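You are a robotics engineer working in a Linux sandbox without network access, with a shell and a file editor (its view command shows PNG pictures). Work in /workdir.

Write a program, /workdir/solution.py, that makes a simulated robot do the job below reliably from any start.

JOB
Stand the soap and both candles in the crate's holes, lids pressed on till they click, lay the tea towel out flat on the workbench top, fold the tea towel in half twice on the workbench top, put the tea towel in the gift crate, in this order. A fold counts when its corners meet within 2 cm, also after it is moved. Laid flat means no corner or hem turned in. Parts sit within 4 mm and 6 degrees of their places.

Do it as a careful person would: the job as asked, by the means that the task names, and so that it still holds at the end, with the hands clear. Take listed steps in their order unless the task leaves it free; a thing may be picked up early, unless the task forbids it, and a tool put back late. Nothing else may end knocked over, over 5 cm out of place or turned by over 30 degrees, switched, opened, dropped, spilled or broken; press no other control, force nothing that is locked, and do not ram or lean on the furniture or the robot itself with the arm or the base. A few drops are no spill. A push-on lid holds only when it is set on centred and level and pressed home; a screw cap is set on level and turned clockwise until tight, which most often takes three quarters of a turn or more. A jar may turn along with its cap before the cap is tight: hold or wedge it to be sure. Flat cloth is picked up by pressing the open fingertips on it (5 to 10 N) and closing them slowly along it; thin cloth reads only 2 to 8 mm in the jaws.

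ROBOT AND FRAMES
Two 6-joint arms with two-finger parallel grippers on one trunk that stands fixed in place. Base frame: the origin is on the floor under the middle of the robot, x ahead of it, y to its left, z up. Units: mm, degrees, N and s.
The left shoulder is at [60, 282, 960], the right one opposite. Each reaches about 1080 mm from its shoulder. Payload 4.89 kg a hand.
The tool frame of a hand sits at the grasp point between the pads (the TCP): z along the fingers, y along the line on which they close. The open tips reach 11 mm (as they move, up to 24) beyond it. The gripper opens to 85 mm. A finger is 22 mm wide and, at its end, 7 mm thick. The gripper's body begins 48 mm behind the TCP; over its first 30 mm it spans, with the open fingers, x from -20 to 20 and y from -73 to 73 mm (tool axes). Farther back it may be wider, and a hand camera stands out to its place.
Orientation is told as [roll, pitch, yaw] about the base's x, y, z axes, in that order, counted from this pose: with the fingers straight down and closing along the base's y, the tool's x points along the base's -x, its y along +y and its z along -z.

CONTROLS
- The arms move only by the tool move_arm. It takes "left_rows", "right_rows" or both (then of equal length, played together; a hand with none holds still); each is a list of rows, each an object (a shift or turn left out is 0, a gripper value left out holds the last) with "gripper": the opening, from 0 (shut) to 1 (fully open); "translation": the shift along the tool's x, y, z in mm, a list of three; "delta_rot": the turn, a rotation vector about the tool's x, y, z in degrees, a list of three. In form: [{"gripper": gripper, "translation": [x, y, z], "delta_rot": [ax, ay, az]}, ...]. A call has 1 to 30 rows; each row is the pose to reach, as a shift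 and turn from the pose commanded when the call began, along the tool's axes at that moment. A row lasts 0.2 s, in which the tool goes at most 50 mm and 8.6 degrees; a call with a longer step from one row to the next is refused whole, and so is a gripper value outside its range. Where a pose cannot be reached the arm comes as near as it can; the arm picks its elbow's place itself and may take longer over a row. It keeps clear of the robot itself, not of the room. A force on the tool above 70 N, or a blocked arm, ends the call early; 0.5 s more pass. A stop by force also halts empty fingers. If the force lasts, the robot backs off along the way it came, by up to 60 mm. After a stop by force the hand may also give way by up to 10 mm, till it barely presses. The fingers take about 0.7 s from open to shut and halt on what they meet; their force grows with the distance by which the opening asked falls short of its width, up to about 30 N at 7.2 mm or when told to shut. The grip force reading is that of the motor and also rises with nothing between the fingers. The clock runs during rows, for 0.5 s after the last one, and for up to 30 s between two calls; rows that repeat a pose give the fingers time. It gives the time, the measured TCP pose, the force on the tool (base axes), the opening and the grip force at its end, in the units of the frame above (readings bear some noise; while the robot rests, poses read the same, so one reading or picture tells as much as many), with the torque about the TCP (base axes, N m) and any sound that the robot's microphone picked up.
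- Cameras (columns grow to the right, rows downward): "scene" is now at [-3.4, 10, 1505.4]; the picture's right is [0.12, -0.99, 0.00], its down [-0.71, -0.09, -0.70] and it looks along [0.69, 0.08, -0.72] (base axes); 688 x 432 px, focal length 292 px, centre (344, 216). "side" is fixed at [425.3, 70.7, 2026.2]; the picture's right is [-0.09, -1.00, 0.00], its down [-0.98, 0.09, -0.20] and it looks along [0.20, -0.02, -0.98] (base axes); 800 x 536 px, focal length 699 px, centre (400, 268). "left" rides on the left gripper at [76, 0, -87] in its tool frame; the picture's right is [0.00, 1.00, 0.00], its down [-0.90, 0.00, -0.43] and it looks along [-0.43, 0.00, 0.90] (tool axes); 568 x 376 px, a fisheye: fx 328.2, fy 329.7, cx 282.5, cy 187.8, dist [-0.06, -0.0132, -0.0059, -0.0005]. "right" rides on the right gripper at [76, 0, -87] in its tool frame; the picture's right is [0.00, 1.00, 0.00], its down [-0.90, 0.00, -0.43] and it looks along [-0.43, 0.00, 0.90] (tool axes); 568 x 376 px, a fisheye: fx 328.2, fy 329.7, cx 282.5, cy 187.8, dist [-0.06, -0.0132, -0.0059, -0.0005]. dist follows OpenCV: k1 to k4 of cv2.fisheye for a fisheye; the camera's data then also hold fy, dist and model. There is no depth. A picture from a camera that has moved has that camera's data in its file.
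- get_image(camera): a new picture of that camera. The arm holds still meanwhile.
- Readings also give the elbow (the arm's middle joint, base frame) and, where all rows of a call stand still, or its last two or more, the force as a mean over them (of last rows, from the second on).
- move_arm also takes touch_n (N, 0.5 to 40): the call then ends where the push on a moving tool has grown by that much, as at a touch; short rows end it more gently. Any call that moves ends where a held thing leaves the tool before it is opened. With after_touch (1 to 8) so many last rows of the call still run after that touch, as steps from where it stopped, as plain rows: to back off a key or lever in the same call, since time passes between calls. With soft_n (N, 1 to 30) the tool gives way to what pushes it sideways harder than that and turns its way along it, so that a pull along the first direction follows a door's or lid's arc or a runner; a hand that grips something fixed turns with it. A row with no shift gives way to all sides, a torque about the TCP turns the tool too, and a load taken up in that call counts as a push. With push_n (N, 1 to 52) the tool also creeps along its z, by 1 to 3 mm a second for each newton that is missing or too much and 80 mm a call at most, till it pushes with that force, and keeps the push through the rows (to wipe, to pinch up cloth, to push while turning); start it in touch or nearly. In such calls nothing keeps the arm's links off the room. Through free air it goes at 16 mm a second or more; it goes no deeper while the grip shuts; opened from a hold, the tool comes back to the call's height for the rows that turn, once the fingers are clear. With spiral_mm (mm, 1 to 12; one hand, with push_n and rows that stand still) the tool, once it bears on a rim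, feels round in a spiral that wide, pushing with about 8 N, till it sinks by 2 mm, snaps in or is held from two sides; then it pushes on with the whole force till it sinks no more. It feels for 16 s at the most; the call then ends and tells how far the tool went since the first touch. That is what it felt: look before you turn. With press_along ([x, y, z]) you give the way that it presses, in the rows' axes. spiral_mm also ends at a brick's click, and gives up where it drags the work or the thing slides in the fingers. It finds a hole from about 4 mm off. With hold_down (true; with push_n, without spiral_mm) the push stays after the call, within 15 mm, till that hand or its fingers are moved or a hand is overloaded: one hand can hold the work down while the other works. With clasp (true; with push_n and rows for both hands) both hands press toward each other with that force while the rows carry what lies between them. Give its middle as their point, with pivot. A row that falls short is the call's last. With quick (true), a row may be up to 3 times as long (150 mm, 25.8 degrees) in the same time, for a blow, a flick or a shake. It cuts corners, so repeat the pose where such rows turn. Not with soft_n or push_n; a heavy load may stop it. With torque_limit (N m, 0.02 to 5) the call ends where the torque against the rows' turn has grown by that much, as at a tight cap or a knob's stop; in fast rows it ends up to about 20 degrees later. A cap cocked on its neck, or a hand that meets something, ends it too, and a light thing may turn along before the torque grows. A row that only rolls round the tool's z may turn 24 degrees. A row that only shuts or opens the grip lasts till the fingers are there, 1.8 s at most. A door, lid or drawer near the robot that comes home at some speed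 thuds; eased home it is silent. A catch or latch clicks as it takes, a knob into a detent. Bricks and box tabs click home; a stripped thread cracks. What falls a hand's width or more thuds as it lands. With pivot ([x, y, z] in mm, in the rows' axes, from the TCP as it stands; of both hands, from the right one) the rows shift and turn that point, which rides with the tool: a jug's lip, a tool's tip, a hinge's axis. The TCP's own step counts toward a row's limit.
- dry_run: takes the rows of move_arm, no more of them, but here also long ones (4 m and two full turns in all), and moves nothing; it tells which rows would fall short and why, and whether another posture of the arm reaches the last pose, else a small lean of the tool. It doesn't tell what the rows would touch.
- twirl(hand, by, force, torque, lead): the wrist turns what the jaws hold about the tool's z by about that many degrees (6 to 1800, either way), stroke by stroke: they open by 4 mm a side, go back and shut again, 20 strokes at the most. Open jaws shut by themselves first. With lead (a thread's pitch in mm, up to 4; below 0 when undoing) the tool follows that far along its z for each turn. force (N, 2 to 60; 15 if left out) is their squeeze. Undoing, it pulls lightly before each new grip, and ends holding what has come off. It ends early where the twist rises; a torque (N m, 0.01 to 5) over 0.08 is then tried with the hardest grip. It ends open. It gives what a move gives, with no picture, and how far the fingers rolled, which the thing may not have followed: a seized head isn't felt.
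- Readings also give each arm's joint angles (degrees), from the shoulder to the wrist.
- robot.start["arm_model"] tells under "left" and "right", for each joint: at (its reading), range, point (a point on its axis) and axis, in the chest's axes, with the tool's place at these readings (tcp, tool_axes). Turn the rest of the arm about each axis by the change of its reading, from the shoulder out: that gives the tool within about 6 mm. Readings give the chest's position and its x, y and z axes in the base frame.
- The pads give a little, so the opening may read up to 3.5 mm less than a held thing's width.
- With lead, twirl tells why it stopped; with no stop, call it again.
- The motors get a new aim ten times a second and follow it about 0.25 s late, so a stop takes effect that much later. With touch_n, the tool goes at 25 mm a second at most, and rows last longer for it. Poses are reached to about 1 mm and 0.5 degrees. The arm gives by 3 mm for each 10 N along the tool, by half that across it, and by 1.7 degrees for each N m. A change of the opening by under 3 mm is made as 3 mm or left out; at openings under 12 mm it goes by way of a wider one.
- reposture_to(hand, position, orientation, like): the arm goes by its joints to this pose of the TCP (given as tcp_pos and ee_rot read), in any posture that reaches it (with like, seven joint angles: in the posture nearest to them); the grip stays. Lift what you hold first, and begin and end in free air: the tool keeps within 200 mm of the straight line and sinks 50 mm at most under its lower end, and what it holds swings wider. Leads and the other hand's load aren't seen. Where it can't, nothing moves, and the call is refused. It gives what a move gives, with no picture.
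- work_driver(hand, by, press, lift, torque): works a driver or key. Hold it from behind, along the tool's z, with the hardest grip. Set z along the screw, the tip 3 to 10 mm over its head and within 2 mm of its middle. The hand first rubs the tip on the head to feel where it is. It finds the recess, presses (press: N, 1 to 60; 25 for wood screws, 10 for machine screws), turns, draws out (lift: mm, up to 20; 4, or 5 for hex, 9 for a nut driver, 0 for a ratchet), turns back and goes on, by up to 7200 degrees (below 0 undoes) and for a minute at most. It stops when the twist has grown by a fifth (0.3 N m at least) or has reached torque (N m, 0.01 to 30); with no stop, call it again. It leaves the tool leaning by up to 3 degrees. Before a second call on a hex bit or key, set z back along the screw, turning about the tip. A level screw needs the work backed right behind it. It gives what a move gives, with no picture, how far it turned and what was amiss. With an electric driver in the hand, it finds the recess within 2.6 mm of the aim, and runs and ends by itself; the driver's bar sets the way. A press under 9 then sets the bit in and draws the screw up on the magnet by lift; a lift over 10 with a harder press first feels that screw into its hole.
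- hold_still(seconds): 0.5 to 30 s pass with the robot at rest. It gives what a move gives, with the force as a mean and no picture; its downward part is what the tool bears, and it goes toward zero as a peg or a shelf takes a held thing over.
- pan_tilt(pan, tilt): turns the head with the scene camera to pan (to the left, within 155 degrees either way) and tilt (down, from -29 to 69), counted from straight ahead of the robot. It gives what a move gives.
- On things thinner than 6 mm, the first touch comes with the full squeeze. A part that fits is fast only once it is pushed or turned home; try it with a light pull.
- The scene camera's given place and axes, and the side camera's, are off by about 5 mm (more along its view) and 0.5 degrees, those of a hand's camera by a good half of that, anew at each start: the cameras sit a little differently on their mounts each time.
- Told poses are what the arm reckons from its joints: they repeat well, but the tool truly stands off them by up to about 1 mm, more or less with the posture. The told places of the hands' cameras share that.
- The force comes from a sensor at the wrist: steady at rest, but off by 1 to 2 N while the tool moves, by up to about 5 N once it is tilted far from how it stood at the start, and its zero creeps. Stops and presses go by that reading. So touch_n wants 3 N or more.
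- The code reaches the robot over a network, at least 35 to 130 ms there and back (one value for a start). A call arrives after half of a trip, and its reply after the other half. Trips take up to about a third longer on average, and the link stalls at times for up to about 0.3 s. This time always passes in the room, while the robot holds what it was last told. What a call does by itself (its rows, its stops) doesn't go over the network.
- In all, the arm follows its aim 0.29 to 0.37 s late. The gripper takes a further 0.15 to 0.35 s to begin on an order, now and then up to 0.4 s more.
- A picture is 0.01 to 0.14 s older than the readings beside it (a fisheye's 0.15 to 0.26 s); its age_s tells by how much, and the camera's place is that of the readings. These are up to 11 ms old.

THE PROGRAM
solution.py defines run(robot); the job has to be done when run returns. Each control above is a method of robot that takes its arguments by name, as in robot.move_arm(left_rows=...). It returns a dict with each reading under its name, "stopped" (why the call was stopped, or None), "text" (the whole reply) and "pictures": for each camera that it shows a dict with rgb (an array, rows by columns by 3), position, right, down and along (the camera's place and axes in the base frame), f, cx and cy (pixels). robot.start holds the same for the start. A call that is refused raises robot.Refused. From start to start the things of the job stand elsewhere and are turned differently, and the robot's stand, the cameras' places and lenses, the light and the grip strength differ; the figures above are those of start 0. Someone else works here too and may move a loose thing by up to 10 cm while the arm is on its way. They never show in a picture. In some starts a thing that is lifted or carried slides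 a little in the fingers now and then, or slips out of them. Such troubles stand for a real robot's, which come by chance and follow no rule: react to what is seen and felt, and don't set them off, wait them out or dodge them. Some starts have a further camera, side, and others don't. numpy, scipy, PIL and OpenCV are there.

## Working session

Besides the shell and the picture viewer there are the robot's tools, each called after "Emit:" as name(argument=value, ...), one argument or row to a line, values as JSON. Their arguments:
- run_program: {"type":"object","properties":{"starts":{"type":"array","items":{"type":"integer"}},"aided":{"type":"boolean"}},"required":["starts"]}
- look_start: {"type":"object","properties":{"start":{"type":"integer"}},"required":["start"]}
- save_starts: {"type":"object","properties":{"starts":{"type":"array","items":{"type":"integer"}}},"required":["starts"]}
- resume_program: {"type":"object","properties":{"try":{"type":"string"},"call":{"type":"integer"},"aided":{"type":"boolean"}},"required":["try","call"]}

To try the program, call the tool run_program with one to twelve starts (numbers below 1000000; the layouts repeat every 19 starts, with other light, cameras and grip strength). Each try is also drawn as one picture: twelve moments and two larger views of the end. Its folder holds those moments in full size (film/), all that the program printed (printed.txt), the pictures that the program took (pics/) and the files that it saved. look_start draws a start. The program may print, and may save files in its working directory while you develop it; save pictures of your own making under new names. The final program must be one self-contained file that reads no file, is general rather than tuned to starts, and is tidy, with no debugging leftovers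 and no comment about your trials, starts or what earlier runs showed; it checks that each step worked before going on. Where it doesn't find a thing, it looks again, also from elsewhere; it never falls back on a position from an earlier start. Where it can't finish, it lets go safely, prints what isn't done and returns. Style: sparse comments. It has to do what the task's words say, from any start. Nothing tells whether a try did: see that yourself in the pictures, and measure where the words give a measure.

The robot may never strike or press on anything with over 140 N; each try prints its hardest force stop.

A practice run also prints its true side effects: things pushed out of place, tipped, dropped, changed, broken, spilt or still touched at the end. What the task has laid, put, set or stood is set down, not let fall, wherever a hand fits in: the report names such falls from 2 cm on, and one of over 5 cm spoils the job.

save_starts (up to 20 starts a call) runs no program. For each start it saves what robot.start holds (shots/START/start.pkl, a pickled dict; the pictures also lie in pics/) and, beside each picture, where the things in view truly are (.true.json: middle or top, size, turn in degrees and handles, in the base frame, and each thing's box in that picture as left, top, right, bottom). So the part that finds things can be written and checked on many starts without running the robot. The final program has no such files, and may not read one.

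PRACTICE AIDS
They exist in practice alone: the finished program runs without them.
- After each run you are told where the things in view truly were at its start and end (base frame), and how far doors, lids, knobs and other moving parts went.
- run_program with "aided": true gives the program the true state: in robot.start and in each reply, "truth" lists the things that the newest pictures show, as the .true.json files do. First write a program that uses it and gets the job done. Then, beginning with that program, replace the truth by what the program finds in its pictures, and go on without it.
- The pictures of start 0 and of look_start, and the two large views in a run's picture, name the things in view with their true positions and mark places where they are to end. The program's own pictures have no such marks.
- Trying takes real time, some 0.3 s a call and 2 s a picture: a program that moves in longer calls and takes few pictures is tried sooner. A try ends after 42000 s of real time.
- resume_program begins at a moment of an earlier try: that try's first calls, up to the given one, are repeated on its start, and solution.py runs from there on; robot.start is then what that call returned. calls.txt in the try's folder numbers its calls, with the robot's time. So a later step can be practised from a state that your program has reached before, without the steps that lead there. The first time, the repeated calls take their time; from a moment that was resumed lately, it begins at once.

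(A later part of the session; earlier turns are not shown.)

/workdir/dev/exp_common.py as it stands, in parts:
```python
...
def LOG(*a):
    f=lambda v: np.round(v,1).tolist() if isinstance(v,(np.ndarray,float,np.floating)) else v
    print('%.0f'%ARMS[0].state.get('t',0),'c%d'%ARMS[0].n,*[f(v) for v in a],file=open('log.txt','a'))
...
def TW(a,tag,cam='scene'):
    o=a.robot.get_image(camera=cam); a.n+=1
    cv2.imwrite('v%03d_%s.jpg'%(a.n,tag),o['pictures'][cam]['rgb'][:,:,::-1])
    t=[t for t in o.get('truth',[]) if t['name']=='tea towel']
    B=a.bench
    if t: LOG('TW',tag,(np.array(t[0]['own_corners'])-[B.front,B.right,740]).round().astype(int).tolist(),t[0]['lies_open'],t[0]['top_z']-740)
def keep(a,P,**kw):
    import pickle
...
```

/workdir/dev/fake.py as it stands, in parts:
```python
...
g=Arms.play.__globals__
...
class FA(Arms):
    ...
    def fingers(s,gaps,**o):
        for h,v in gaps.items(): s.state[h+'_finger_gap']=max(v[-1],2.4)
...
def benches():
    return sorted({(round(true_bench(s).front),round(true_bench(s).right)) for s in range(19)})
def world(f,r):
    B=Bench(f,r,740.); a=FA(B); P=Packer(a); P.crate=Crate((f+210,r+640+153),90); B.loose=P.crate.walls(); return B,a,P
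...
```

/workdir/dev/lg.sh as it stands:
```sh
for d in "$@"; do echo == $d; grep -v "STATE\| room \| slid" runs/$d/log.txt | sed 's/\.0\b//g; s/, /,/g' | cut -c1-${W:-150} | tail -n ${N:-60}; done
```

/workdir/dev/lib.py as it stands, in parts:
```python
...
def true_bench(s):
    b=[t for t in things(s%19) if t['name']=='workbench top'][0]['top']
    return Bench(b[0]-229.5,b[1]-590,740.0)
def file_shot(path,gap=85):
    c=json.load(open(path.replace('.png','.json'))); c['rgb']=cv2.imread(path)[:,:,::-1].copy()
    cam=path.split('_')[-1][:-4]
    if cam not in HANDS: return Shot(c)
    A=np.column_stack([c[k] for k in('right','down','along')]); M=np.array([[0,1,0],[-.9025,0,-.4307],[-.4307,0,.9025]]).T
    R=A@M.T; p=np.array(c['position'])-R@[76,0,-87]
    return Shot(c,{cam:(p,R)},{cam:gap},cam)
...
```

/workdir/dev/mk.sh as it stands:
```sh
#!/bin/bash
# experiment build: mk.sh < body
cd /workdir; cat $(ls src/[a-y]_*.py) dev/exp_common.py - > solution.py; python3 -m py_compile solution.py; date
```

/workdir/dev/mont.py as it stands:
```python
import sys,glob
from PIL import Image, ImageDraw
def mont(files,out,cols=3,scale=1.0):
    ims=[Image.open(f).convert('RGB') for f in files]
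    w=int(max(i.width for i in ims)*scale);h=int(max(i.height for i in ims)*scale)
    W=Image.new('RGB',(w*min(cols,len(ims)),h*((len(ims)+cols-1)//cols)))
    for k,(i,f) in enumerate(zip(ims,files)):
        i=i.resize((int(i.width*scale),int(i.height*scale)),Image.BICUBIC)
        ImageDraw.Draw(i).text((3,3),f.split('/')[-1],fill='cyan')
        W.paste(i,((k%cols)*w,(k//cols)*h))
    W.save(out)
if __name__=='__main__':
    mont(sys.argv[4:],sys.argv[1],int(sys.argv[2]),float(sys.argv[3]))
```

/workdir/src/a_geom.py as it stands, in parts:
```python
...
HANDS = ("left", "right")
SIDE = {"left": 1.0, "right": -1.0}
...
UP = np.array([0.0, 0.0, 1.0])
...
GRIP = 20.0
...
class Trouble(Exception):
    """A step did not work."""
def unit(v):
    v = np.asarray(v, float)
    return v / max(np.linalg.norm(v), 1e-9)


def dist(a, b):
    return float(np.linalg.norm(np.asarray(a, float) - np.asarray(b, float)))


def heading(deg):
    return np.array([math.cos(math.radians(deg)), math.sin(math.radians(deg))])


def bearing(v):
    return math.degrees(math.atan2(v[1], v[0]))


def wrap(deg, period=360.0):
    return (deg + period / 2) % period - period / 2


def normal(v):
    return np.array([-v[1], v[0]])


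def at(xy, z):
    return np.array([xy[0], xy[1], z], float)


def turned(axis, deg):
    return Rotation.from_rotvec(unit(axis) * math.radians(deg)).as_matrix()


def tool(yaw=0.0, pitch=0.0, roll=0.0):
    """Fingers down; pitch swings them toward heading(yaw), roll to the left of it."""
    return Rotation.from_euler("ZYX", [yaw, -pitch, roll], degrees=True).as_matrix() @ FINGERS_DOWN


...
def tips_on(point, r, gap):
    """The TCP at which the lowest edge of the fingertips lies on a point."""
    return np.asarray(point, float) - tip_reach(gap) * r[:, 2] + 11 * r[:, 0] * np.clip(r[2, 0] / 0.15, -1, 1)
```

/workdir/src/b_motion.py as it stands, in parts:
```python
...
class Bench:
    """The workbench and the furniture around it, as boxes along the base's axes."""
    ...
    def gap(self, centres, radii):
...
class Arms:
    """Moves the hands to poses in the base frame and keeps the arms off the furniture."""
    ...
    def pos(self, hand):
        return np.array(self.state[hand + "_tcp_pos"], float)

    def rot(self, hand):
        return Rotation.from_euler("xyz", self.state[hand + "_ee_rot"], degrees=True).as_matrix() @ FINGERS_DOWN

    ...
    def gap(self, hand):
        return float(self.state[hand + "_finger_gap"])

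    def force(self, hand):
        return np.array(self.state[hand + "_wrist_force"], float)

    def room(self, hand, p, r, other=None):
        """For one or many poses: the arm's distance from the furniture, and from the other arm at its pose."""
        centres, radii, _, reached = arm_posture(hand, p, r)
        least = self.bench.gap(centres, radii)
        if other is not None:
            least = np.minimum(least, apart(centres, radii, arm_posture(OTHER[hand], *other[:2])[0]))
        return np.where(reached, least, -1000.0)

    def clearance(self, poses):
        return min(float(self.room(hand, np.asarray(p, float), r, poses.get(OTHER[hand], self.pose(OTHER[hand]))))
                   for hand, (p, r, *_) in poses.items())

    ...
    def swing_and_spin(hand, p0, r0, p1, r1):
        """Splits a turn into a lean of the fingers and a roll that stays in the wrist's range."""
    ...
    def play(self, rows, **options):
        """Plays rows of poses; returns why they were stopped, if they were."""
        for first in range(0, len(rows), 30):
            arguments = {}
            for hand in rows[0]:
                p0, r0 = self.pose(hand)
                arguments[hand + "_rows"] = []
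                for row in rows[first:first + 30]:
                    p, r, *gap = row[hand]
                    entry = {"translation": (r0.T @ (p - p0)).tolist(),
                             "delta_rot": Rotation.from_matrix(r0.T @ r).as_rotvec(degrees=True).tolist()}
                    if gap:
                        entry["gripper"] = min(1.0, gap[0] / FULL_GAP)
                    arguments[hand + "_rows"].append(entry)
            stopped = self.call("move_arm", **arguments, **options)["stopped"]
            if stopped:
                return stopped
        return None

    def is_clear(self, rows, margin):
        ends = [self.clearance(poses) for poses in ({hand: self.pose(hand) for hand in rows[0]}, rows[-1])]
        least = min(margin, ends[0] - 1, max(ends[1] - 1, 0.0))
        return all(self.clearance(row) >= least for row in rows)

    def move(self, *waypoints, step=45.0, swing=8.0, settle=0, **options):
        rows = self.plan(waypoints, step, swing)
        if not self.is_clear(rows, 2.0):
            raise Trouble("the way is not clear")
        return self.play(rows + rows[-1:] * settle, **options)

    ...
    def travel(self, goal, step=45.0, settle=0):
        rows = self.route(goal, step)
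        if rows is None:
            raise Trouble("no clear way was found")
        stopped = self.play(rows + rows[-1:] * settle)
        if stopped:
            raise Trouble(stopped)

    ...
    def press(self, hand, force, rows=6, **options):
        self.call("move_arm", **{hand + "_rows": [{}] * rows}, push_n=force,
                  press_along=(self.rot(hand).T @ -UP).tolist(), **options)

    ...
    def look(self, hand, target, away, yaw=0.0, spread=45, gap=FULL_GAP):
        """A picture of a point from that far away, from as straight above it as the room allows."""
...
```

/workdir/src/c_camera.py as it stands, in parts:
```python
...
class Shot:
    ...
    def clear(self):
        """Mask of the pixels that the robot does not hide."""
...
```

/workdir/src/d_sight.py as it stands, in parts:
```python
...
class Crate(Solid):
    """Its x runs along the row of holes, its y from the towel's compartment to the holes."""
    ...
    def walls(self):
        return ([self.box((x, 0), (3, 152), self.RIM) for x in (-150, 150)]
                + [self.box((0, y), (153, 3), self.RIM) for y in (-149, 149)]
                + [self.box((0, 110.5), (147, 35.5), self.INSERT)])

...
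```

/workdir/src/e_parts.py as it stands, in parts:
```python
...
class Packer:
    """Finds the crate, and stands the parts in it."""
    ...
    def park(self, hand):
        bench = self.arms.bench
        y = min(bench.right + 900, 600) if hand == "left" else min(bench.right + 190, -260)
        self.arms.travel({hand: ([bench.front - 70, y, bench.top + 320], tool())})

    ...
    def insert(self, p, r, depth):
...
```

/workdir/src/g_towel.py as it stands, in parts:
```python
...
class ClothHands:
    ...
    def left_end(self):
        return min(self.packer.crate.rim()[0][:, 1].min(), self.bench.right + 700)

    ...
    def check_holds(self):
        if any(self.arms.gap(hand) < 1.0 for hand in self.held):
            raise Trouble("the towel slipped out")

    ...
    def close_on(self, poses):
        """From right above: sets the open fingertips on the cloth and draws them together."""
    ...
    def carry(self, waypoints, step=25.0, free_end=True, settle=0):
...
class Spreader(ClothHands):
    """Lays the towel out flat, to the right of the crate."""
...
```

View /workdir/viz/m.png

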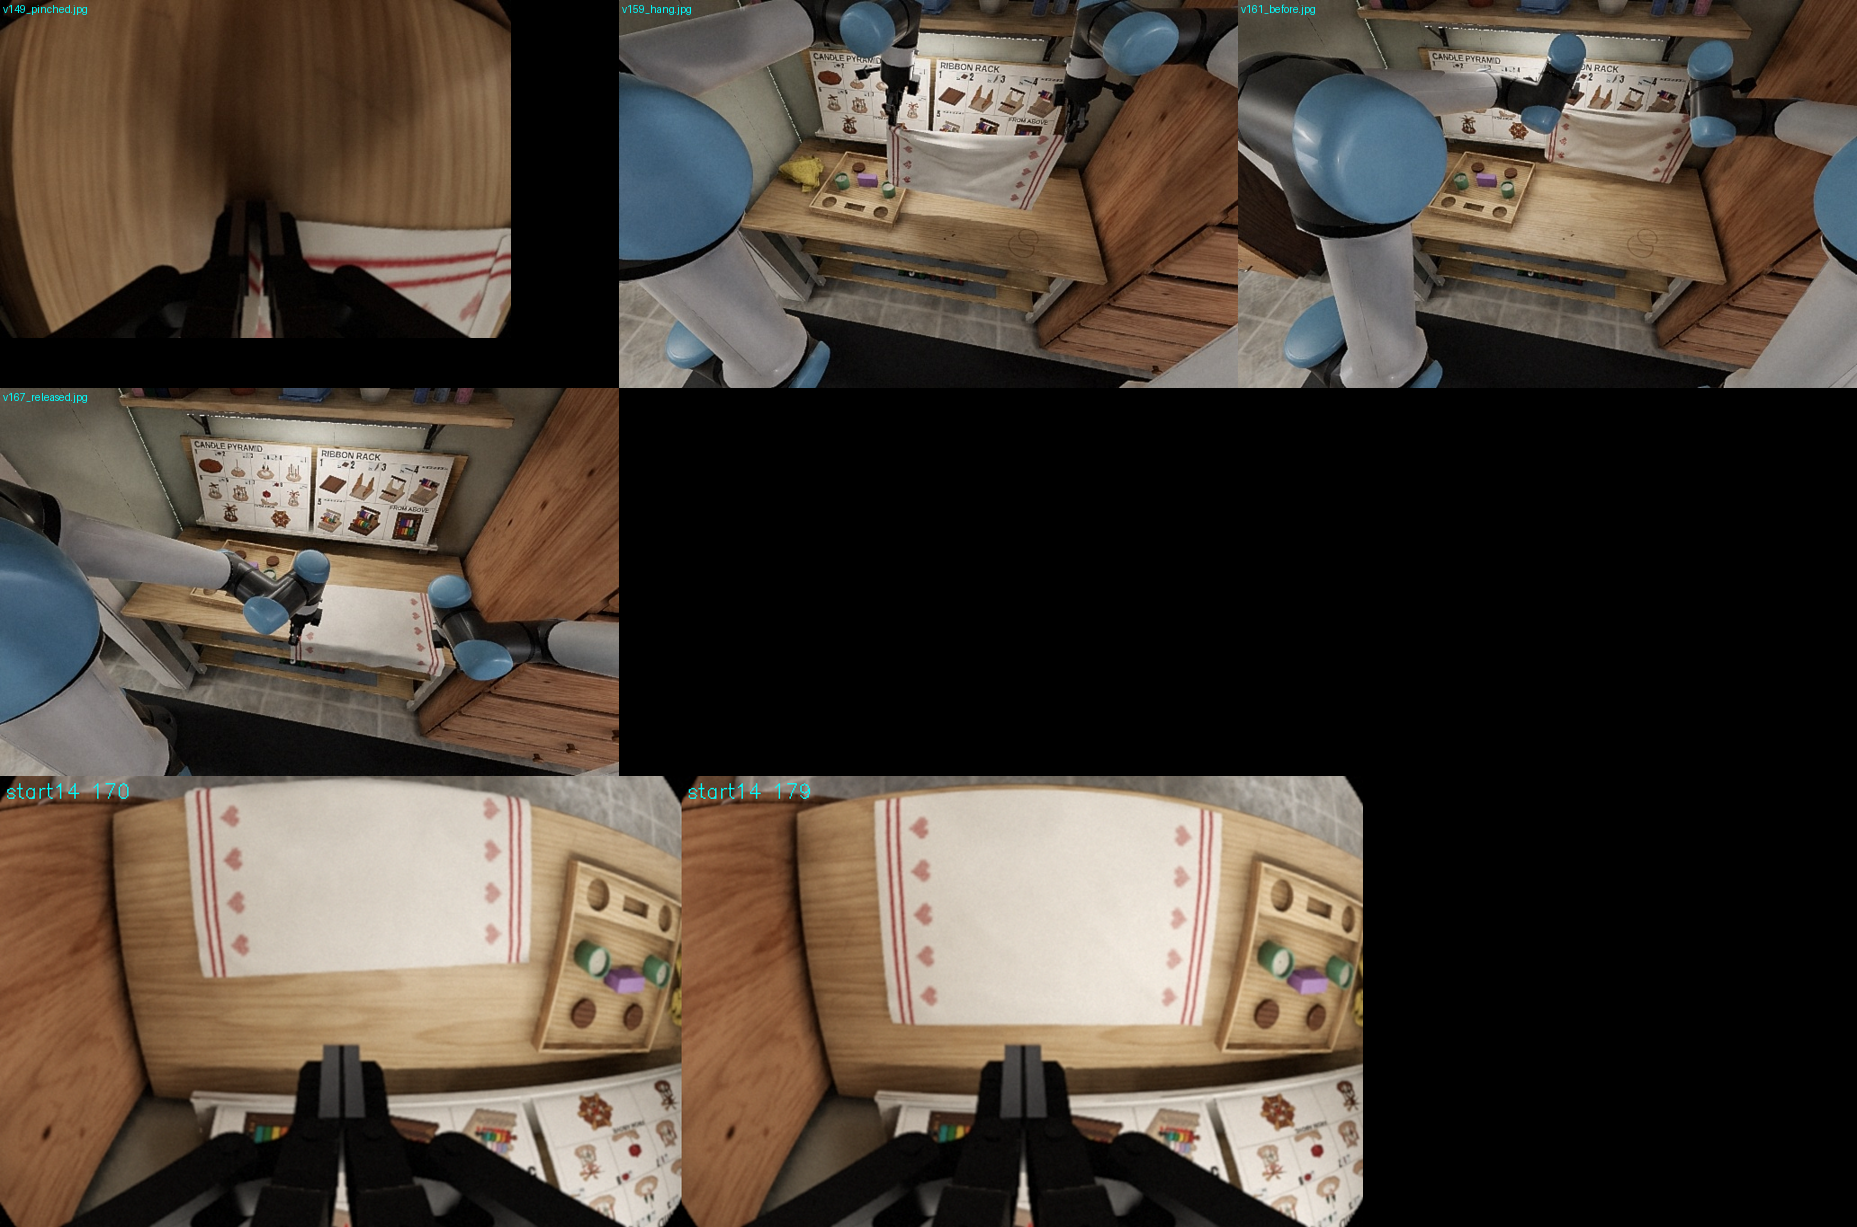

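```bash
cd /workdir && cat dev/fake.py dev/par.sh; cat > dev/k1.py <<'E'
from lib import *
class R: start={}
for s in (14,0,13,17,4):
    B=true_bench(s); a=Arms(R); a.bench=B; f,r=B.front,B.right
    print('bench',f,r)
    for h,y in (('right',153),('left',573)):
        print(h,'pinch', {pt:int(a.room(h,tips_on([f+313,r+y,737],tool(0,pt),34),tool(0,pt))) for pt in (-10,0,10,20,30,40)})
        print(h,'relse', {pt:int(a.room(h,np.array([f+17,r+y,758])-20*tool(0,pt)[:,2],tool(0,pt))) for pt in (30,40,50,60,70,80,90)})
E
python3 dev/k1.py
```

```text
from lib import *
import builtins
g=Arms.play.__globals__
g['LOG']=lambda *a:None; g['TW']=lambda *a:None
class FR:
    start={}
    class Refused(Exception): pass
class FA(Arms):
    def __init__(s,B):
        super().__init__(FR); s.bench=B; s.state={'stopped':None}; s.least=1e9; s.rows=0; s.taut=None
        for h in HANDS: s.put(h,np.array([B.front-70,SIDE[h]*330,1060.]),tool()); s.state[h+'_finger_gap']=85; s.state[h+'_wrist_force']=[0,0,0]
    def put(s,h,p,r):
        s.state[h+'_tcp_pos']=np.array(p); s.state[h+'_ee_rot']=Rotation.from_matrix(r@FINGERS_DOWN.T).as_euler('xyz',degrees=True)
    def play(s,rows,**o):
        for row in rows:
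            s.least=min(s.least,s.clearance(row)); s.rows+=1
            for h,(p,r,*gp) in row.items():
                s.put(h,p,r)
                if gp: s.state[h+'_finger_gap']=gp[0]
            if 'touch_n' in o and s.taut and dist(s.pos('left'),s.pos('right'))>s.taut[0]: s.taut.pop(0); return 'touch'
    def fingers(s,gaps,**o):
        for h,v in gaps.items(): s.state[h+'_finger_gap']=max(v[-1],2.4)
    def call(s,*a,**k): return s.state
    def shot(s,c): return 'shot'
def benches():
    return sorted({(round(true_bench(s).front),round(true_bench(s).right)) for s in range(19)})
def world(f,r):
    B=Bench(f,r,740.); a=FA(B); P=Packer(a); P.crate=Crate((f+210,r+640+153),90); B.loose=P.crate.walls(); return B,a,P
def corner(B,x,y,inw,left=True):
    e,h=heading(inw+45),heading(inw-45)
    return Corner(np.array([B.front+x,B.right+y],float),heading(inw),*( (h,e) if left else (e,h)),(80,80))
class FC:
    found=True
    def __init__(s,cs): s.corners=cs
    def covers(s,xy): return [True]
    def end_toward(s,w): return max(s.corners,key=lambda c:c.tip@w)

def _ex(s,cs):
    s.corners=cs; s.outline=np.array([c.tip+d for c in cs for d in ([0,0],[40,60],[90,100],[150,110])]).repeat(30,0); s.real=np.ones(len(s.outline),bool); s.middle=s.outline.mean(0) if cs else 0
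FC.__init__=_ex
FC.rim_at=lambda s,t:Corner(t,heading(-80))
export OMP_NUM_THREADS=1 OPENBLAS_NUM_THREADS=1; (timeout 500 python3 $1 0 > /tmp/a0.txt 2>&1 &  timeout 500 python3 $1 1 > /tmp/a1.txt 2>&1; wait); cat /tmp/a0.txt /tmp/a1.txt | sort | cut -c1-170
bench 418.5 -430.0
right pinch {-10: -24, 0: -24, 10: -24, 20: -24, 30: -24, 40: -24}
right relse {30: -1000, 40: -1000, 50: -1000, 60: 0, 70: 3, 80: 6, 90: 7}
left pinch {-10: 0, 0: 19, 10: 32, 20: 51, 30: 41, 40: 19}
left relse {30: 69, 40: 64, 50: 59, 60: 53, 70: 48, 80: 43, 90: 38}
bench 568.5 -530.0
right pinch {-10: -11, 0: -10, 10: -10, 20: -10, 30: -10, 40: -10}
right relse {30: 69, 40: 64, 50: 59, 60: 36, 70: 8, 80: -4, 90: -11}
left pinch {-10: -1000, 0: 19, 10: 32, 20: 51, 30: 41, 40: 19}
left relse {30: 69, 40: 64, 50: 59, 60: 53, 70: 48, 80: 43, 90: 38}
bench 418.5 -380.0
right pinch {-10: -47, 0: -44, 10: -39, 20: -36, 30: -38, 40: -38}
right relse {30: 40, 40: -1000, 50: 30, 60: 47, 70: 48, 80: 43, 90: 38}
left pinch {-10: 0, 0: 19, 10: 32, 20: 51, 30: 41, 40: 19}
left relse {30: 69, 40: 64, 50: 59, 60: 53, 70: 48, 80: 43, 90: 38}
bench 468.5 -530.0
right pinch {-10: -9, 0: -9, 10: -8, 20: -7, 30: -7, 40: -8}
right relse {30: -1000, 40: -1000, 50: -1000, 60: -1000, 70: -65, 80: -65, 90: -1000}
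left pinch {-10: 0, 0: 19, 10: 32, 20: 51, 30: 41, 40: 19}
left relse {30: 69, 40: 64, 50: 59, 60: 53, 70: 48, 80: 43, 90: 38}
bench 518.5 -480.0
right pinch {-10: -17, 0: -17, 10: -17, 20: -17, 30: -17, 40: -17}
right relse {30: 69, 40: 64, 50: 11, 60: -31, 70: -50, 80: -57, 90: -59}
left pinch {-10: 0, 0: 19, 10: 32, 20: 51, 30: 41, 40: 19}
left relse {30: 69, 40: 64, 50: 59, 60: 53, 70: 48, 80: 43, 90: 38}
```

```bash
cd /workdir && cat > dev/k1.py <<'E'
from fake import *
W=[world(*b) for b in benches()]; print(benches())
h='right'
for y in (153,175):
  print('pinch y',y)
  for yaw in (0,-15,-30,-45,-60,-90):
    print(yaw,[int(min(min(a.room(h,tips_on([B.front+305,B.right+y,z],tool(yaw,pt),34),tool(yaw,pt)) for z in (737,800)) for B,a,P in W)) for pt in (0,10,20,30,40,50)])
print('release, rolled about y from (yaw,pitch)')
for yaw,pt in ((-30,30),(-45,20),(-45,30),(-60,20),(-90,20)):
    out=[]
    for th in (0,20,30,40,50,60,70,80,90):
        R=turned([0,-1,0],th)@tool(yaw,pt)
        out.append(int(min(a.room(h,np.array([B.front+25,B.right+175,758])-20*R[:,2],R) for B,a,P in W)))
    print(yaw,pt,out)
E
python3 dev/k1.py
```

```text
[(418, -580), (418, -530), (418, -480), (418, -430), (418, -380), (468, -530), (468, -480), (468, -380), (518, -480), (518, -380), (568, -530), (568, -480)]
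pinch y 153
0 [-42, -36, -33, -37, -37, -32]
-15 [-42, -34, -27, -22, -13, -6]
-30 [-42, -32, -21, -9, 5, -4]
-45 [-42, -30, -15, 0, 17, -4]
-60 [-42, -29, -12, 6, 19, -4]
-90 [-42, -30, -11, -10, -10, -10]
pinch y 175
0 [-35, -30, -27, -27, -24, -21]
-15 [-35, -27, -19, -12, -1, -4]
-30 [-35, -25, -12, 0, 16, -4]
-45 [-35, -22, -6, 10, 19, -4]
-60 [-35, -21, -3, 13, 19, -4]
-90 [-35, -21, -10, -10, -10, -10]
release, rolled about y from (yaw,pitch)
-30 30 [-1000, -1000, -1000, -45, -1000, -1000, -1000, -1000, -32]
-45 20 [37, -1000, -1000, -1000, -47, -1000, -1000, -1000, -1000]
-45 30 [66, -1000, -1000, 42, 36, 30, 25, 9, -14]
-60 20 [49, -1000, -1000, -1000, 10, -7, -1000, -1000, -1000]
-90 20 [61, 61, -1000, -1000, -1000, 36, 31, 26, 23]
```

```bash
cd /workdir && cat > /tmp/body.py <<'E'
@guarded
def run(robot):
    global PINCH
    a,P=restore(robot,{'bench': (418.5, -429.5), 'crate': [643.2, 372.7, 86.5], 'mounts': {'left': [0.49, 2.8, 6.15, 0.02, 0.13, -0.11], 'right': [-1.71, 0.68, -0.32, -0.17, 0.16, 0.07]}},179)
    S=Spreader(a,P); o=np.array([418.5,-429.5]); f=418.5
    PINCH=34.0
    back={'right':o+[328,126],'left':o+[326,600]}; front={'right':o+[2,124],'left':o+[4,600]}
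    off={'right':np.array([-19.,19]),'left':np.array([-15.,-27])}
    R0={'right':tool(-45,35),'left':tool(0,5)}; TH={'right':45,'left':55}
    poses={}
    for h in ('right','left'):
        poses[h]=(tips_on(at(back[h]+off[h],743),R0[h],PINCH),R0[h],None)
        a.travel({h:(poses[h][0]+60*UP,poses[h][1],PINCH)},settle=3)
    S.close_on(poses); TW(a,'pinched','left')
    def pose(h,s,z,k):
        r=turned([0,-1,0],k*TH[h])@R0[h]; xy=back[h]+s*(front[h]-back[h])+off[h]*[1-2*s,1]+[0,-SIDE[h]*3]
        return at(xy,740+z)-GRIP*r[:,2],r
    S.carry([{h:pose(h,s,z,p) for h in HANDS} for s,z,p in ((0.1,40,0.1),(0.3,100,.3),(0.5,125,.5))],15); TW(a,'mid')
    S.carry([{h:pose(h,s,z,p) for h in HANDS} for s,z,p in ((0.75,75,.8),(0.95,30,1),(1.0,20,1))],12,settle=2); TW(a,'down'); TW(a,'down','left');TW(a,'down','right')
    LOG([a.state[h+'_ee_rot'] for h in HANDS],[a.force(h).round().tolist() for h in HANDS])
    a.fingers({h:[12,22,34,34,34] for h in HANDS}); S.held.clear(); TW(a,'open','left')
    S.carry([{h:(a.pos(h)+d,a.rot(h)) for h in HANDS} for d in ([-30,0,15],[-30,0,80])],10); TW(a,'released')
    P.park('left'); a.look('right',at(o+[100,360],740),420,0,15,gap=0); TW(a,'end','right')
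E
bash dev/mk.sh < /tmp/body.py
cat > dev/dry.py <<'E'
# runs an experiment body on the kinematic fake
from fake import *
import traceback
body=open('/tmp/body.py').read()
def restore(robot,st,n=0):
    B=Bench(*st['bench'],740.); a=FA(B); P=Packer(a); P.crate=Crate(st['crate'][:2],st['crate'][2]); B.loose=P.crate.walls(); g['A']=a; return a,P
g.update(restore=restore,guarded=lambda f:f)
exec(body,g)
try: g['run'](None); print('dry ok',g['A'].rows,g['A'].least)
except Exception: print(traceback.format_exc()[-700:])
E
python3 dev/dry.py
```

```text
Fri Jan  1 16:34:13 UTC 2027
dry ok 114 13.21674294145673
```

Emit:
resume_program(
  try="runs/021_start14",
  call=179,
  aided=true,
)

```text
start 14: the program ran to its end; ended at 464 s after 6 calls; force stops 0; side effects: gift towel is still touched; picture: runs/023_start14/film.png
truly, at the start (base frame, mm): green potted candle middle [626.0, 171.0, 770.0], turned 86.0 degrees; green potted candle middle [638.0, 354.0, 770.0], turned 86.0 degrees; purple soap bar middle [659.0, 261.0, 770.0], turned 94.0 degrees; wooden candle lid middle [724.0, 186.0, 756.0], turned 86.0 degrees; wooden candle lid middle [734.0, 326.0, 756.0], turned 86.0 degrees; tea towel middle [684.0, -299.0, 765.0], its own corners [[678.0, -331.0, 741.0], [769.0, -223.0, 741.0], [653.0, -237.0, 763.0], [548.0, -383.0, 741.0]], 18% lying open; workbench top top [648.0, 160.0, 740.0], turned -90.0 degrees; gift crate top [679.0, 259.0, 746.0], turned 86.0 degrees; ribbon rack leaflet middle [851.0, -60.0, 991.0], turned -90.0 degrees; gift crate middle [644.0, 262.0, 756.0], turned 86.0 degrees; candle pyramid leaflet middle [851.0, 380.0, 991.0], turned -90.0 degrees
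truly, at the end (base frame, mm): green potted candle middle [626.0, 280.0, 770.0], turned 86.0 degrees; green potted candle middle [638.0, 464.0, 770.0], turned 86.0 degrees; purple soap bar middle [659.0, 370.0, 770.0], turned 94.0 degrees; wooden candle lid middle [724.0, 296.0, 756.0], turned 86.0 degrees; wooden candle lid middle [733.0, 436.0, 756.0], turned 86.0 degrees; tea towel middle [593.0, -55.0, 743.0], its own corners [[703.0, 163.0, 749.0], [768.0, -279.0, 741.0], [441.0, -300.0, 741.0], [438.0, 177.0, 741.0]], 94% lying open; workbench top top [648.0, 160.0, 740.0], turned -90.0 degrees; gift crate top [679.0, 369.0, 746.0], turned 86.0 degrees; gift crate middle [644.0, 371.0, 756.0], turned 86.0 degrees; ribbon rack leaflet middle [851.0, -60.0, 991.0], turned -90.0 degrees; candle pyramid leaflet middle [851.0, 380.0, 991.0], turned -90.0 degrees; ribbon rack board middle [710.0, 160.0, 395.0], turned -90.0 degrees; thread spool middle [489.0, -626.0, 935.0], turned -179.0 degrees
```

```bash
cd /workdir; bash dev/lg.sh 023_start14; python3 dev/mont.py viz/m.png 4 0.75 runs/023_start14/v*
```

```text
== 023_start14
462 c183 pinched {'right': 3.9,'left': 3.9}
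462 c184 TW pinched [[330,586,1],[338,132,1],[16,128,1],[20,606,1]] 1 17
464 c185 TROUBLE stopped in row 4 (right hand): the held thing left the tool; the commanded pose is now the measured one
464 c185 CRASH Trouble('stopped in row 4 (right hand): the held thing left the tool; the commanded pose is now the measured one') run:1753 run:1779 ca
```

View /workdir/viz/m.png

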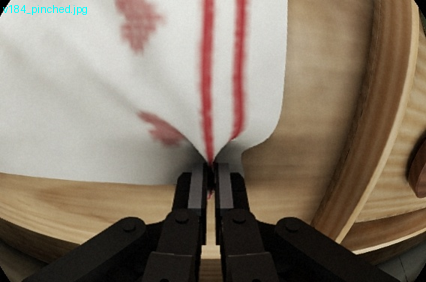

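```bash
cd /workdir && python3 - <<'E'
s=open('/tmp/body.py').read()
s=s.replace("PINCH=34.0","PINCH=46.0").replace("np.array([-19.,19]),'left':np.array([-15.,-27])","np.array([-25.,25]),'left':np.array([-16.,-33])")
s=s.replace("S.close_on(poses); TW(a,'pinched','left')","""a.move({h:(p+6*UP,r) for h,(p,r,_) in poses.items()},step=15)
    a.fingers({h:[PINCH]*4 for h in HANDS},push_n=7)
    sh={'right':np.array([-14.,14,0]),'left':np.array([0,-20.,0])}
    a.play([{h:(a.pos(h)+k*sh[h],a.rot(h),PINCH*(1-k)) for h in HANDS} for k in np.arange(1,9)/8],push_n=7)
    LOG('pinched',[a.gap(h) for h in HANDS],[(a.pos(h)-poses[h][0]).round().tolist() for h in HANDS]); S.held={h:1 for h in HANDS}
    off['right']+=[-14,14]; off['left']+=[0,-20]
    TW(a,'pinched','right')""")
s=s.replace("off[h]*[1-2*s,1]+[0,-SIDE[h]*3]","off[h]*[1-2*s,1]").replace("[12,22,34,34,34]","[12,22,34,46,46]")
open('/tmp/body.py','w').write(s)
E
bash dev/mk.sh < /tmp/body.py; python3 dev/dry.py
```

```text
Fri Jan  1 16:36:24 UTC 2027
Traceback (most recent call last):
  File "/workdir/dev/dry.py", line 9, in <module>
    try: g['run'](None); print('dry ok',g['A'].rows,g['A'].least)
         ~~~~~~~~^^^^^^
  File "<string>", line 24, in run
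  File "<string>", line 1505, in carry
  File "<string>", line 1407, in check_holds
lib.Trouble: the towel slipped out
```

Emit:
resume_program(
  try="runs/021_start14",
  call=179,
  aided=true,
)

```text
start 14: the program ran to its end; ended at 478 s after 20 calls; force stops 0; side effects: none; picture: runs/024_start14/film.png
truly, at the start (base frame, mm): green potted candle middle [626.0, 171.0, 770.0], turned 86.0 degrees; green potted candle middle [638.0, 354.0, 770.0], turned 86.0 degrees; purple soap bar middle [659.0, 261.0, 770.0], turned 94.0 degrees; wooden candle lid middle [724.0, 186.0, 756.0], turned 86.0 degrees; wooden candle lid middle [734.0, 326.0, 756.0], turned 86.0 degrees; tea towel middle [684.0, -299.0, 765.0], its own corners [[678.0, -331.0, 741.0], [769.0, -223.0, 741.0], [653.0, -237.0, 763.0], [548.0, -383.0, 741.0]], 18% lying open; workbench top top [648.0, 160.0, 740.0], turned -90.0 degrees; gift crate top [679.0, 259.0, 746.0], turned 86.0 degrees; ribbon rack leaflet middle [851.0, -60.0, 991.0], turned -90.0 degrees; gift crate middle [644.0, 262.0, 756.0], turned 86.0 degrees; candle pyramid leaflet middle [851.0, 380.0, 991.0], turned -90.0 degrees
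truly, at the end (base frame, mm): green potted candle middle [626.0, 280.0, 770.0], turned 86.0 degrees; green potted candle middle [638.0, 464.0, 770.0], turned 86.0 degrees; purple soap bar middle [659.0, 370.0, 770.0], turned 94.0 degrees; wooden candle lid middle [724.0, 296.0, 756.0], turned 86.0 degrees; wooden candle lid middle [733.0, 436.0, 756.0], turned 86.0 degrees; tea towel middle [514.0, -68.0, 744.0], its own corners [[481.0, 150.0, 763.0], [539.0, -298.0, 744.0], [433.0, -309.0, 741.0], [426.0, 170.0, 741.0]], 50% lying open; workbench top top [648.0, 160.0, 740.0], turned -90.0 degrees; gift crate top [679.0, 369.0, 746.0], turned 86.0 degrees; ribbon rack leaflet middle [851.0, -60.0, 991.0], turned -90.0 degrees; gift crate middle [644.0, 371.0, 756.0], turned 86.0 degrees
```

```bash
cd /workdir; bash dev/lg.sh 024_start14; python3 dev/mont.py viz/m.png 4 0.75 runs/024_start14/v*
```

```text
== 024_start14
457 c184 pinched [2.3,2.3] [[1,-20,2],[-5,5,-1]]
457 c185 TW pinched [[330,564,1],[324,138,15],[14,120,1],[10,600,1]] 0.9 18
462 c187 TW mid [[184,558,113],[174,148,134],[14,120,1],[10,600,1]] 0.6 136
466 c189 TW down [[70,562,45],[70,144,49],[14,120,1],[8,600,1]] 0.5 59
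466 c190 TW down [[70,562,45],[70,144,49],[14,120,1],[8,600,1]] 0.5 59
466 c191 TW down [[70,562,45],[70,142,49],[14,120,1],[8,600,1]] 0.5 59
466 c191 [[0.3,-56.7,-0.4],[45.6,-45.6,-78.4]] [[-3,1,3],[1,-1,-2]]
469 c193 TW open [[62,580,23],[120,132,4],[14,120,1],[8,600,1]] 0.5 33
470 c195 TW released [[62,580,23],[120,132,4],[14,120,1],[8,600,1]] 0.5 33
478 c199 TW end [[62,580,23],[120,132,4],[14,120,1],[8,600,1]] 0.5 33
```

View /workdir/viz/m.png

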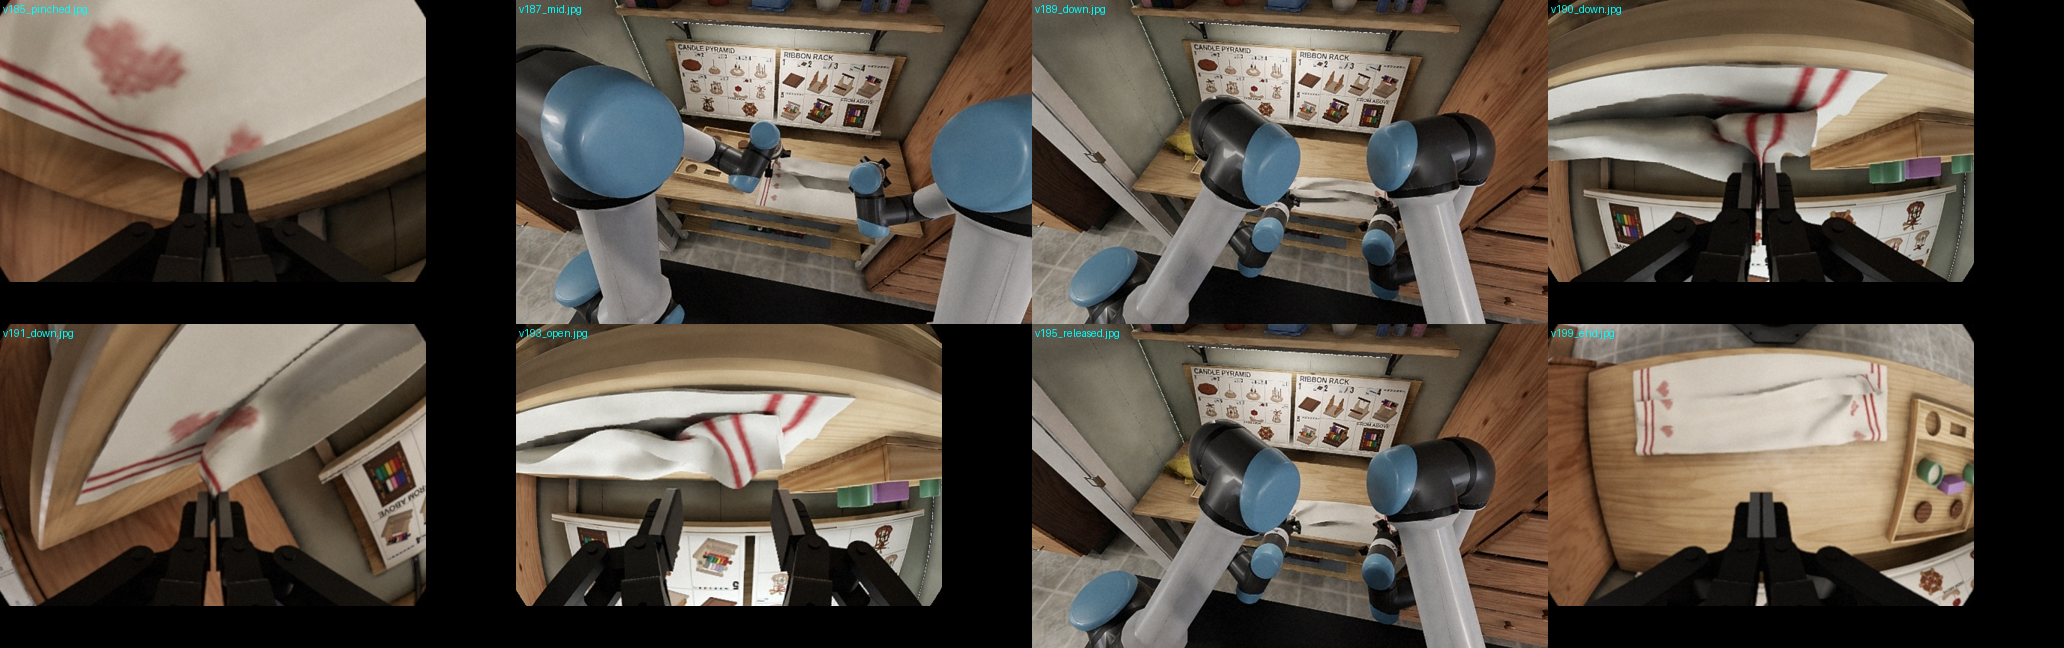

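```bash
cd /workdir && tail -22 runs/024_start14/calls.txt | cut -c1-200; ls runs/024_start14/pics | tail -20 | tr '\n' ' '; python3 - <<'E'
import sys; sys.path.insert(0,'dev')
from lib import *
for p in sorted(glob.glob('runs/024_start14/pics/*_[lr]*.png')):
    s=file_shot(p); h=s.hand; print(p[-14:],(s.poses[h][0]+20*s.poses[h][1][:,2]-[418.5,-429.5,740]).round())
E
```

```text
178 444.8 s move_arm
179 444.9 s get_image
180 448.2 s move_arm
181 452.1 s move_arm
182 453.6 s move_arm
183 455.1 s move_arm
184 457.4 s move_arm
185 457.5 s get_image
186 461.5 s move_arm
187 461.6 s get_image
188 465.7 s move_arm
189 465.8 s get_image
190 465.9 s get_image
191 466.0 s get_image
192 468.7 s move_arm
193 468.8 s get_image
194 469.9 s move_arm
195 470.0 s get_image
196 473.5 s move_arm
197 477.6 s move_arm
198 477.7 s get_image
199 477.8 s get_image
219_right.json 219_right.png 225_right.json 225_right.png 227_scene.json 227_scene.png 229_scene.json 229_scene.png 230_left.json 230_left.png 231_right.json 231_right.png 233_left.json 233_left.png 235_scene.json 235_scene.png 238_right.json 238_right.png 239_right.json 239_right.png /219_right.png [141. 320. 400.]
/225_right.png [304. 150.   8.]
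s/230_left.png [ 52. 548.  44.]
/231_right.png [ 66. 163.  38.]
s/233_left.png [ 52. 548.  44.]
/238_right.png [143. 360. 300.]
/239_right.png [143. 360. 300.]
```

```bash
cd /workdir && cat > src/h_fold.py <<'E'
class Edge:
    """An edge of the cloth between its two corners, named by the hands that take them."""

    def __init__(self, right, left):
        self.ends = {"right": np.asarray(right, float), "left": np.asarray(left, float)}
        self.middle, self.length = (self.ends["right"] + self.ends["left"]) / 2, dist(right, left)
        self.way = unit(self.ends["left"] - self.ends["right"])
        self.body = -normal(self.way)

    def moved(self, middle, yaw=90.0):
        half = self.length / 2 * heading(yaw)
        return Edge(np.asarray(middle) - half, np.asarray(middle) + half)


class Folder(ClothHands):
    """Takes the towel by an edge, with each pinch closing across that edge."""

    ASIDE = 18.0

    def on_edge(self, edge, depth, z, dips, gap=0.0, turns=None):
        """The poses that have the fingertips that far in from the edge."""
        poses = {}
        for hand in HANDS:
            inward = -SIDE[hand] * edge.way
            r = turned(at(normal(inward), 0), dips[hand]) @ tool(bearing(inward) + (turns or self.turns)[hand])
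            poses[hand] = tips_on(at(edge.ends[hand] + self.ASIDE * inward + depth * edge.body, z), r, gap), r
        return poses

    def postures(self, turns=(0, 180)):
        dips = (0, -10, 10, -20, 20, -30, 30)
        options = [({"left": a, "right": b}, {"left": c, "right": d})
                   for a in turns for b in turns for c in dips for d in dips]
        return sorted(options, key=lambda option: sum(dip ** 2 for dip in option[1].values()))

    def take_edge(self, edge, goal, width, margin):
        arms, top = self.arms, self.bench.top
        for turns, dips in self.postures():
            low, high = (self.on_edge(edge, margin + width / 2, top + z, dips, width, turns) for z in (-2, 60))
            if min(arms.clearance(low), arms.clearance(high)) > 10 and any(
                    arms.clearance(self.on_edge(goal, margin + width, top, d, 0.0, turns)) > 10
                    and all(abs(arms.swing_and_spin(h, *low[h], *self.on_edge(goal, margin + width, top, d, 0.0, turns)[h])[1]) < 150 for h in HANDS)
                    for _, d in self.postures((0,))):
                break
        else:
            raise Trouble("there is no room to take the towel's edge")
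        LOG("edge", turns, dips)
        self.turns, self.dips, self.width, self.depth = turns, dips, width, margin + width
        arms.travel({hand: (*high[hand], width) for hand in HANDS}, settle=2)
        arms.move({hand: (p + 12 * UP, r) for hand, (p, r) in low.items()}, step=15)
        for hand in HANDS:
            self.stroke(hand, width, 0.0, width / 2 * edge.body, 7)
            self.held[hand] = None
        LOG("pinched", {hand: arms.gap(hand) for hand in HANDS}, [(arms.pos(h) - low[h][0]).round().tolist() for h in HANDS])
        self.check_holds()

    def stroke(self, hand, start, end, shift, force):
        """Presses the fingertips on the cloth and works them, shifting the hand so that one of them stands still."""
        arms = self.arms
        arms.press(hand, force, 5)
        p, r = arms.pose(hand)
        rows = [{hand: (p + k * at(shift, 0), r, start + k * (end - start))} for k in np.arange(1, 9) / 8]
        arms.play(rows + rows[-1:] * 2, push_n=force, press_along=(r.T @ -UP).tolist())

    def set_edge(self, edge, z):
        arms = self.arms
        for hand in HANDS:
            self.stroke(hand, 0.0, self.width, -self.width / 2 * edge.body, 3)
            del self.held[hand]
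        self.carry([{hand: (arms.pos(hand) + 60 * UP, arms.rot(hand)) for hand in HANDS}], 15)

    def dips_for(self, edge, z):
        """The leans nearest to those of the pinches in which the edge can be set down."""
        for _, dips in sorted(self.postures((0,)), key=lambda o: sum((o[1][h] - self.dips[h]) ** 2 for h in HANDS)):
            if min(self.arms.clearance(self.on_edge(edge, depth, z, dips)) for depth in (self.depth, self.depth - self.width / 2)) > 10:
                return dips
        raise Trouble("there is no room to set the towel down")

    def fold(self, edge, length, width, margin, find):
        """Lifts the cloth by an edge, lays half of it down and brings that edge back onto the other."""
        top = self.bench.top
        goal = edge.moved([self.bench.front + 35, self.left_end() - 75 - edge.length / 2])
        self.take_edge(edge, goal, width, margin)
        dips, free, half = self.dips_for(goal, top), length - self.depth, length / 2
        LOG("dips", dips)
        yaw = bearing(edge.way)
        lift = [(edge.moved(edge.middle + k * edge.body, yaw), k + 10) for k in (20, 0.35 * free)]
        lift.append((edge.moved(edge.middle + 0.45 * free * edge.body, yaw), free + 20))
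        lift += [(edge.moved(lift[2][0].middle + k * (goal.middle - [40 + self.depth, 0] - lift[2][0].middle), yaw + k * wrap(90 - yaw)), free + 30)
                 for k in (0.25, 0.5, 0.75, 1.0)]
        self.carry([self.on_edge(e, self.depth, top + z, self.dips if z < 100 else dips) for e, z in lift], 20, settle=8)
        TW(self.arms, "hung")
        self.carry([self.on_edge(goal, x, top + free - down, dips)
                    for x, down in ((-30, 5), (45, 45), (0.6 * half + 20, 0.6 * half - 5), (half + 20, half))], 15, settle=2)
        TW(self.arms, "apex")
        goal = find(goal)
        self.carry([self.on_edge(goal, self.depth + x, top + z, dips)
                    for x, z in ((0.5 * (free - half), 0.55 * (free - half)), (15, 28), (0, 10))], 12, free_end=False, settle=1)
        TW(self.arms, "down")
        self.set_edge(goal, top)
        TW(self.arms, "folded")


E
python3 - <<'E'
s=open('src/b_motion.py').read()
s=s.replace('''            if stopped:
                return stopped
        return None

    def is_clear''','''            if stopped:
                return stopped
            last = rows[first:first + 30][-1]
            if "push_n" not in options and any(dist(self.pos(hand), pose[0]) > 8 for hand, pose in last.items()):
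                LOG("SHORT", [(self.pos(hand) - pose[0]).round().tolist() for hand, pose in last.items()], self.state["text"][:300])
                return "the arm fell short"
        return None

    def is_clear''')
open('src/b_motion.py','w').write(s)
s=open('dev/exp_common.py').read()
s=s.replace("t[0]['lies_open'],t[0]['top_z']-740)","t[0]['lies_open'],t[0]['top_z']-740)\n    return np.array(t[0]['own_corners'])[:,:2] if t else None")
open('dev/exp_common.py','w').write(s)
E
cat > /tmp/body.py <<'E'
@guarded
def run(robot):
    a,P=restore(robot,{'bench': (418.5, -429.5), 'crate': [643.2, 372.7, 86.5], 'mounts': {'left': [0.49, 2.8, 6.15, 0.02, 0.13, -0.11], 'right': [-1.71, 0.68, -0.32, -0.17, 0.16, 0.07]}},179)
    F=Folder(a,P); o=np.array([418.5,-429.5]); f=418.5
    def find(goal):
        c=TW(a,'look','left'); TW(a,'look','right')
        return goal if c is None else Edge(c[2],c[1])
    P.park('right')
    F.fold(Edge(o+[4,600],o+[326,600]),474,42,8,find)
    P.park('left'); a.look('right',at(o+[150,400],740),420,0,15,gap=0); TW(a,'end','right')
E
bash dev/mk.sh < /tmp/body.py; sed -i 's/if gp: s.state\[h+._finger_gap.\]=gp\[0\]/if gp: s.state[h+"_finger_gap"]=max(gp[0],2.4)/' dev/fake.py; sed -i "s/^g.update(restore/g.update(LOG=print,restore/" dev/dry.py; time python3 dev/dry.py
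```

```text
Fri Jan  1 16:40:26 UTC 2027
edge {'left': 180, 'right': 0} {'left': 0, 'right': 0}
pinched {'left': 2.4, 'right': 2.4} [[0.0, -21.0, 12.0], [0.0, -21.0, 12.0]]
dips {'left': 0, 'right': 0}
dry ok 217 18.726118546606124
real	0m2.290s
user	0m2.302s
sys	0m0.088s
```

Emit:
resume_program(
  try="runs/021_start14",
  call=179,
  aided=true,
)

```text
start 14: the program ran to its end; ended at 510 s after 28 calls; force stops 0; side effects: none; picture: runs/025_start14/film.png
truly, at the start (base frame, mm): green potted candle middle [626.0, 171.0, 770.0], turned 86.0 degrees; green potted candle middle [638.0, 354.0, 770.0], turned 86.0 degrees; purple soap bar middle [659.0, 261.0, 770.0], turned 94.0 degrees; wooden candle lid middle [724.0, 186.0, 756.0], turned 86.0 degrees; wooden candle lid middle [734.0, 326.0, 756.0], turned 86.0 degrees; tea towel middle [684.0, -299.0, 765.0], its own corners [[678.0, -331.0, 741.0], [769.0, -223.0, 741.0], [653.0, -237.0, 763.0], [548.0, -383.0, 741.0]], 18% lying open; workbench top top [648.0, 160.0, 740.0], turned -90.0 degrees; gift crate top [679.0, 259.0, 746.0], turned 86.0 degrees; ribbon rack leaflet middle [851.0, -60.0, 991.0], turned -90.0 degrees; gift crate middle [644.0, 262.0, 756.0], turned 86.0 degrees; candle pyramid leaflet middle [851.0, 380.0, 991.0], turned -90.0 degrees
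truly, at the end (base frame, mm): green potted candle middle [626.0, 280.0, 770.0], turned 86.0 degrees; green potted candle middle [638.0, 464.0, 770.0], turned 86.0 degrees; purple soap bar middle [659.0, 370.0, 770.0], turned 94.0 degrees; wooden candle lid middle [724.0, 296.0, 756.0], turned 86.0 degrees; wooden candle lid middle [733.0, 436.0, 756.0], turned 86.0 degrees; tea towel middle [548.0, -23.0, 744.0], its own corners [[452.0, 126.0, 751.0], [429.0, 135.0, 741.0], [422.0, -182.0, 741.0], [482.0, -160.0, 742.0]], 50% lying open; workbench top top [648.0, 160.0, 740.0], turned -90.0 degrees; gift crate top [679.0, 369.0, 746.0], turned 86.0 degrees; ribbon rack leaflet middle [851.0, -60.0, 991.0], turned -90.0 degrees; gift crate middle [644.0, 371.0, 756.0], turned 86.0 degrees
```

```bash
cd /workdir; W=300 bash dev/lg.sh 025_start14; python3 dev/mont.py viz/m.png 4 0.75 runs/025_start14/v*
```

```text
== 025_start14
447 c180 edge {'left': 180,'right': 0} {'left': 0,'right': 0}
461 c186 pinched {'left': 2.3,'right': 2.3} [[1,-20,6],[0,-20,6]]
461 c186 dips {'left': 0,'right': 0}
478 c190 TW hung [[-20,564,444],[-24,548,28],[20,242,29],[-8,256,439]] 0.1 470
486 c193 TW apex [[284,564,172],[12,564,1],[30,246,1],[294,256,173]] 0.6 203
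486 c194 TW look [[284,564,172],[12,564,1],[30,246,1],[294,256,173]] 0.6 203
486 c195 TW look [[284,564,172],[12,564,1],[30,246,1],[294,256,173]] 0.6 203
492 c197 TW down [[44,566,4],[10,564,1],[30,246,1],[82,268,2]] 0.5 32
503 c203 TW folded [[34,556,11],[10,564,1],[4,248,1],[64,270,2]] 0.5 31
510 c207 TW end [[34,556,11],[10,564,1],[4,248,1],[64,270,2]] 0.5 31
```

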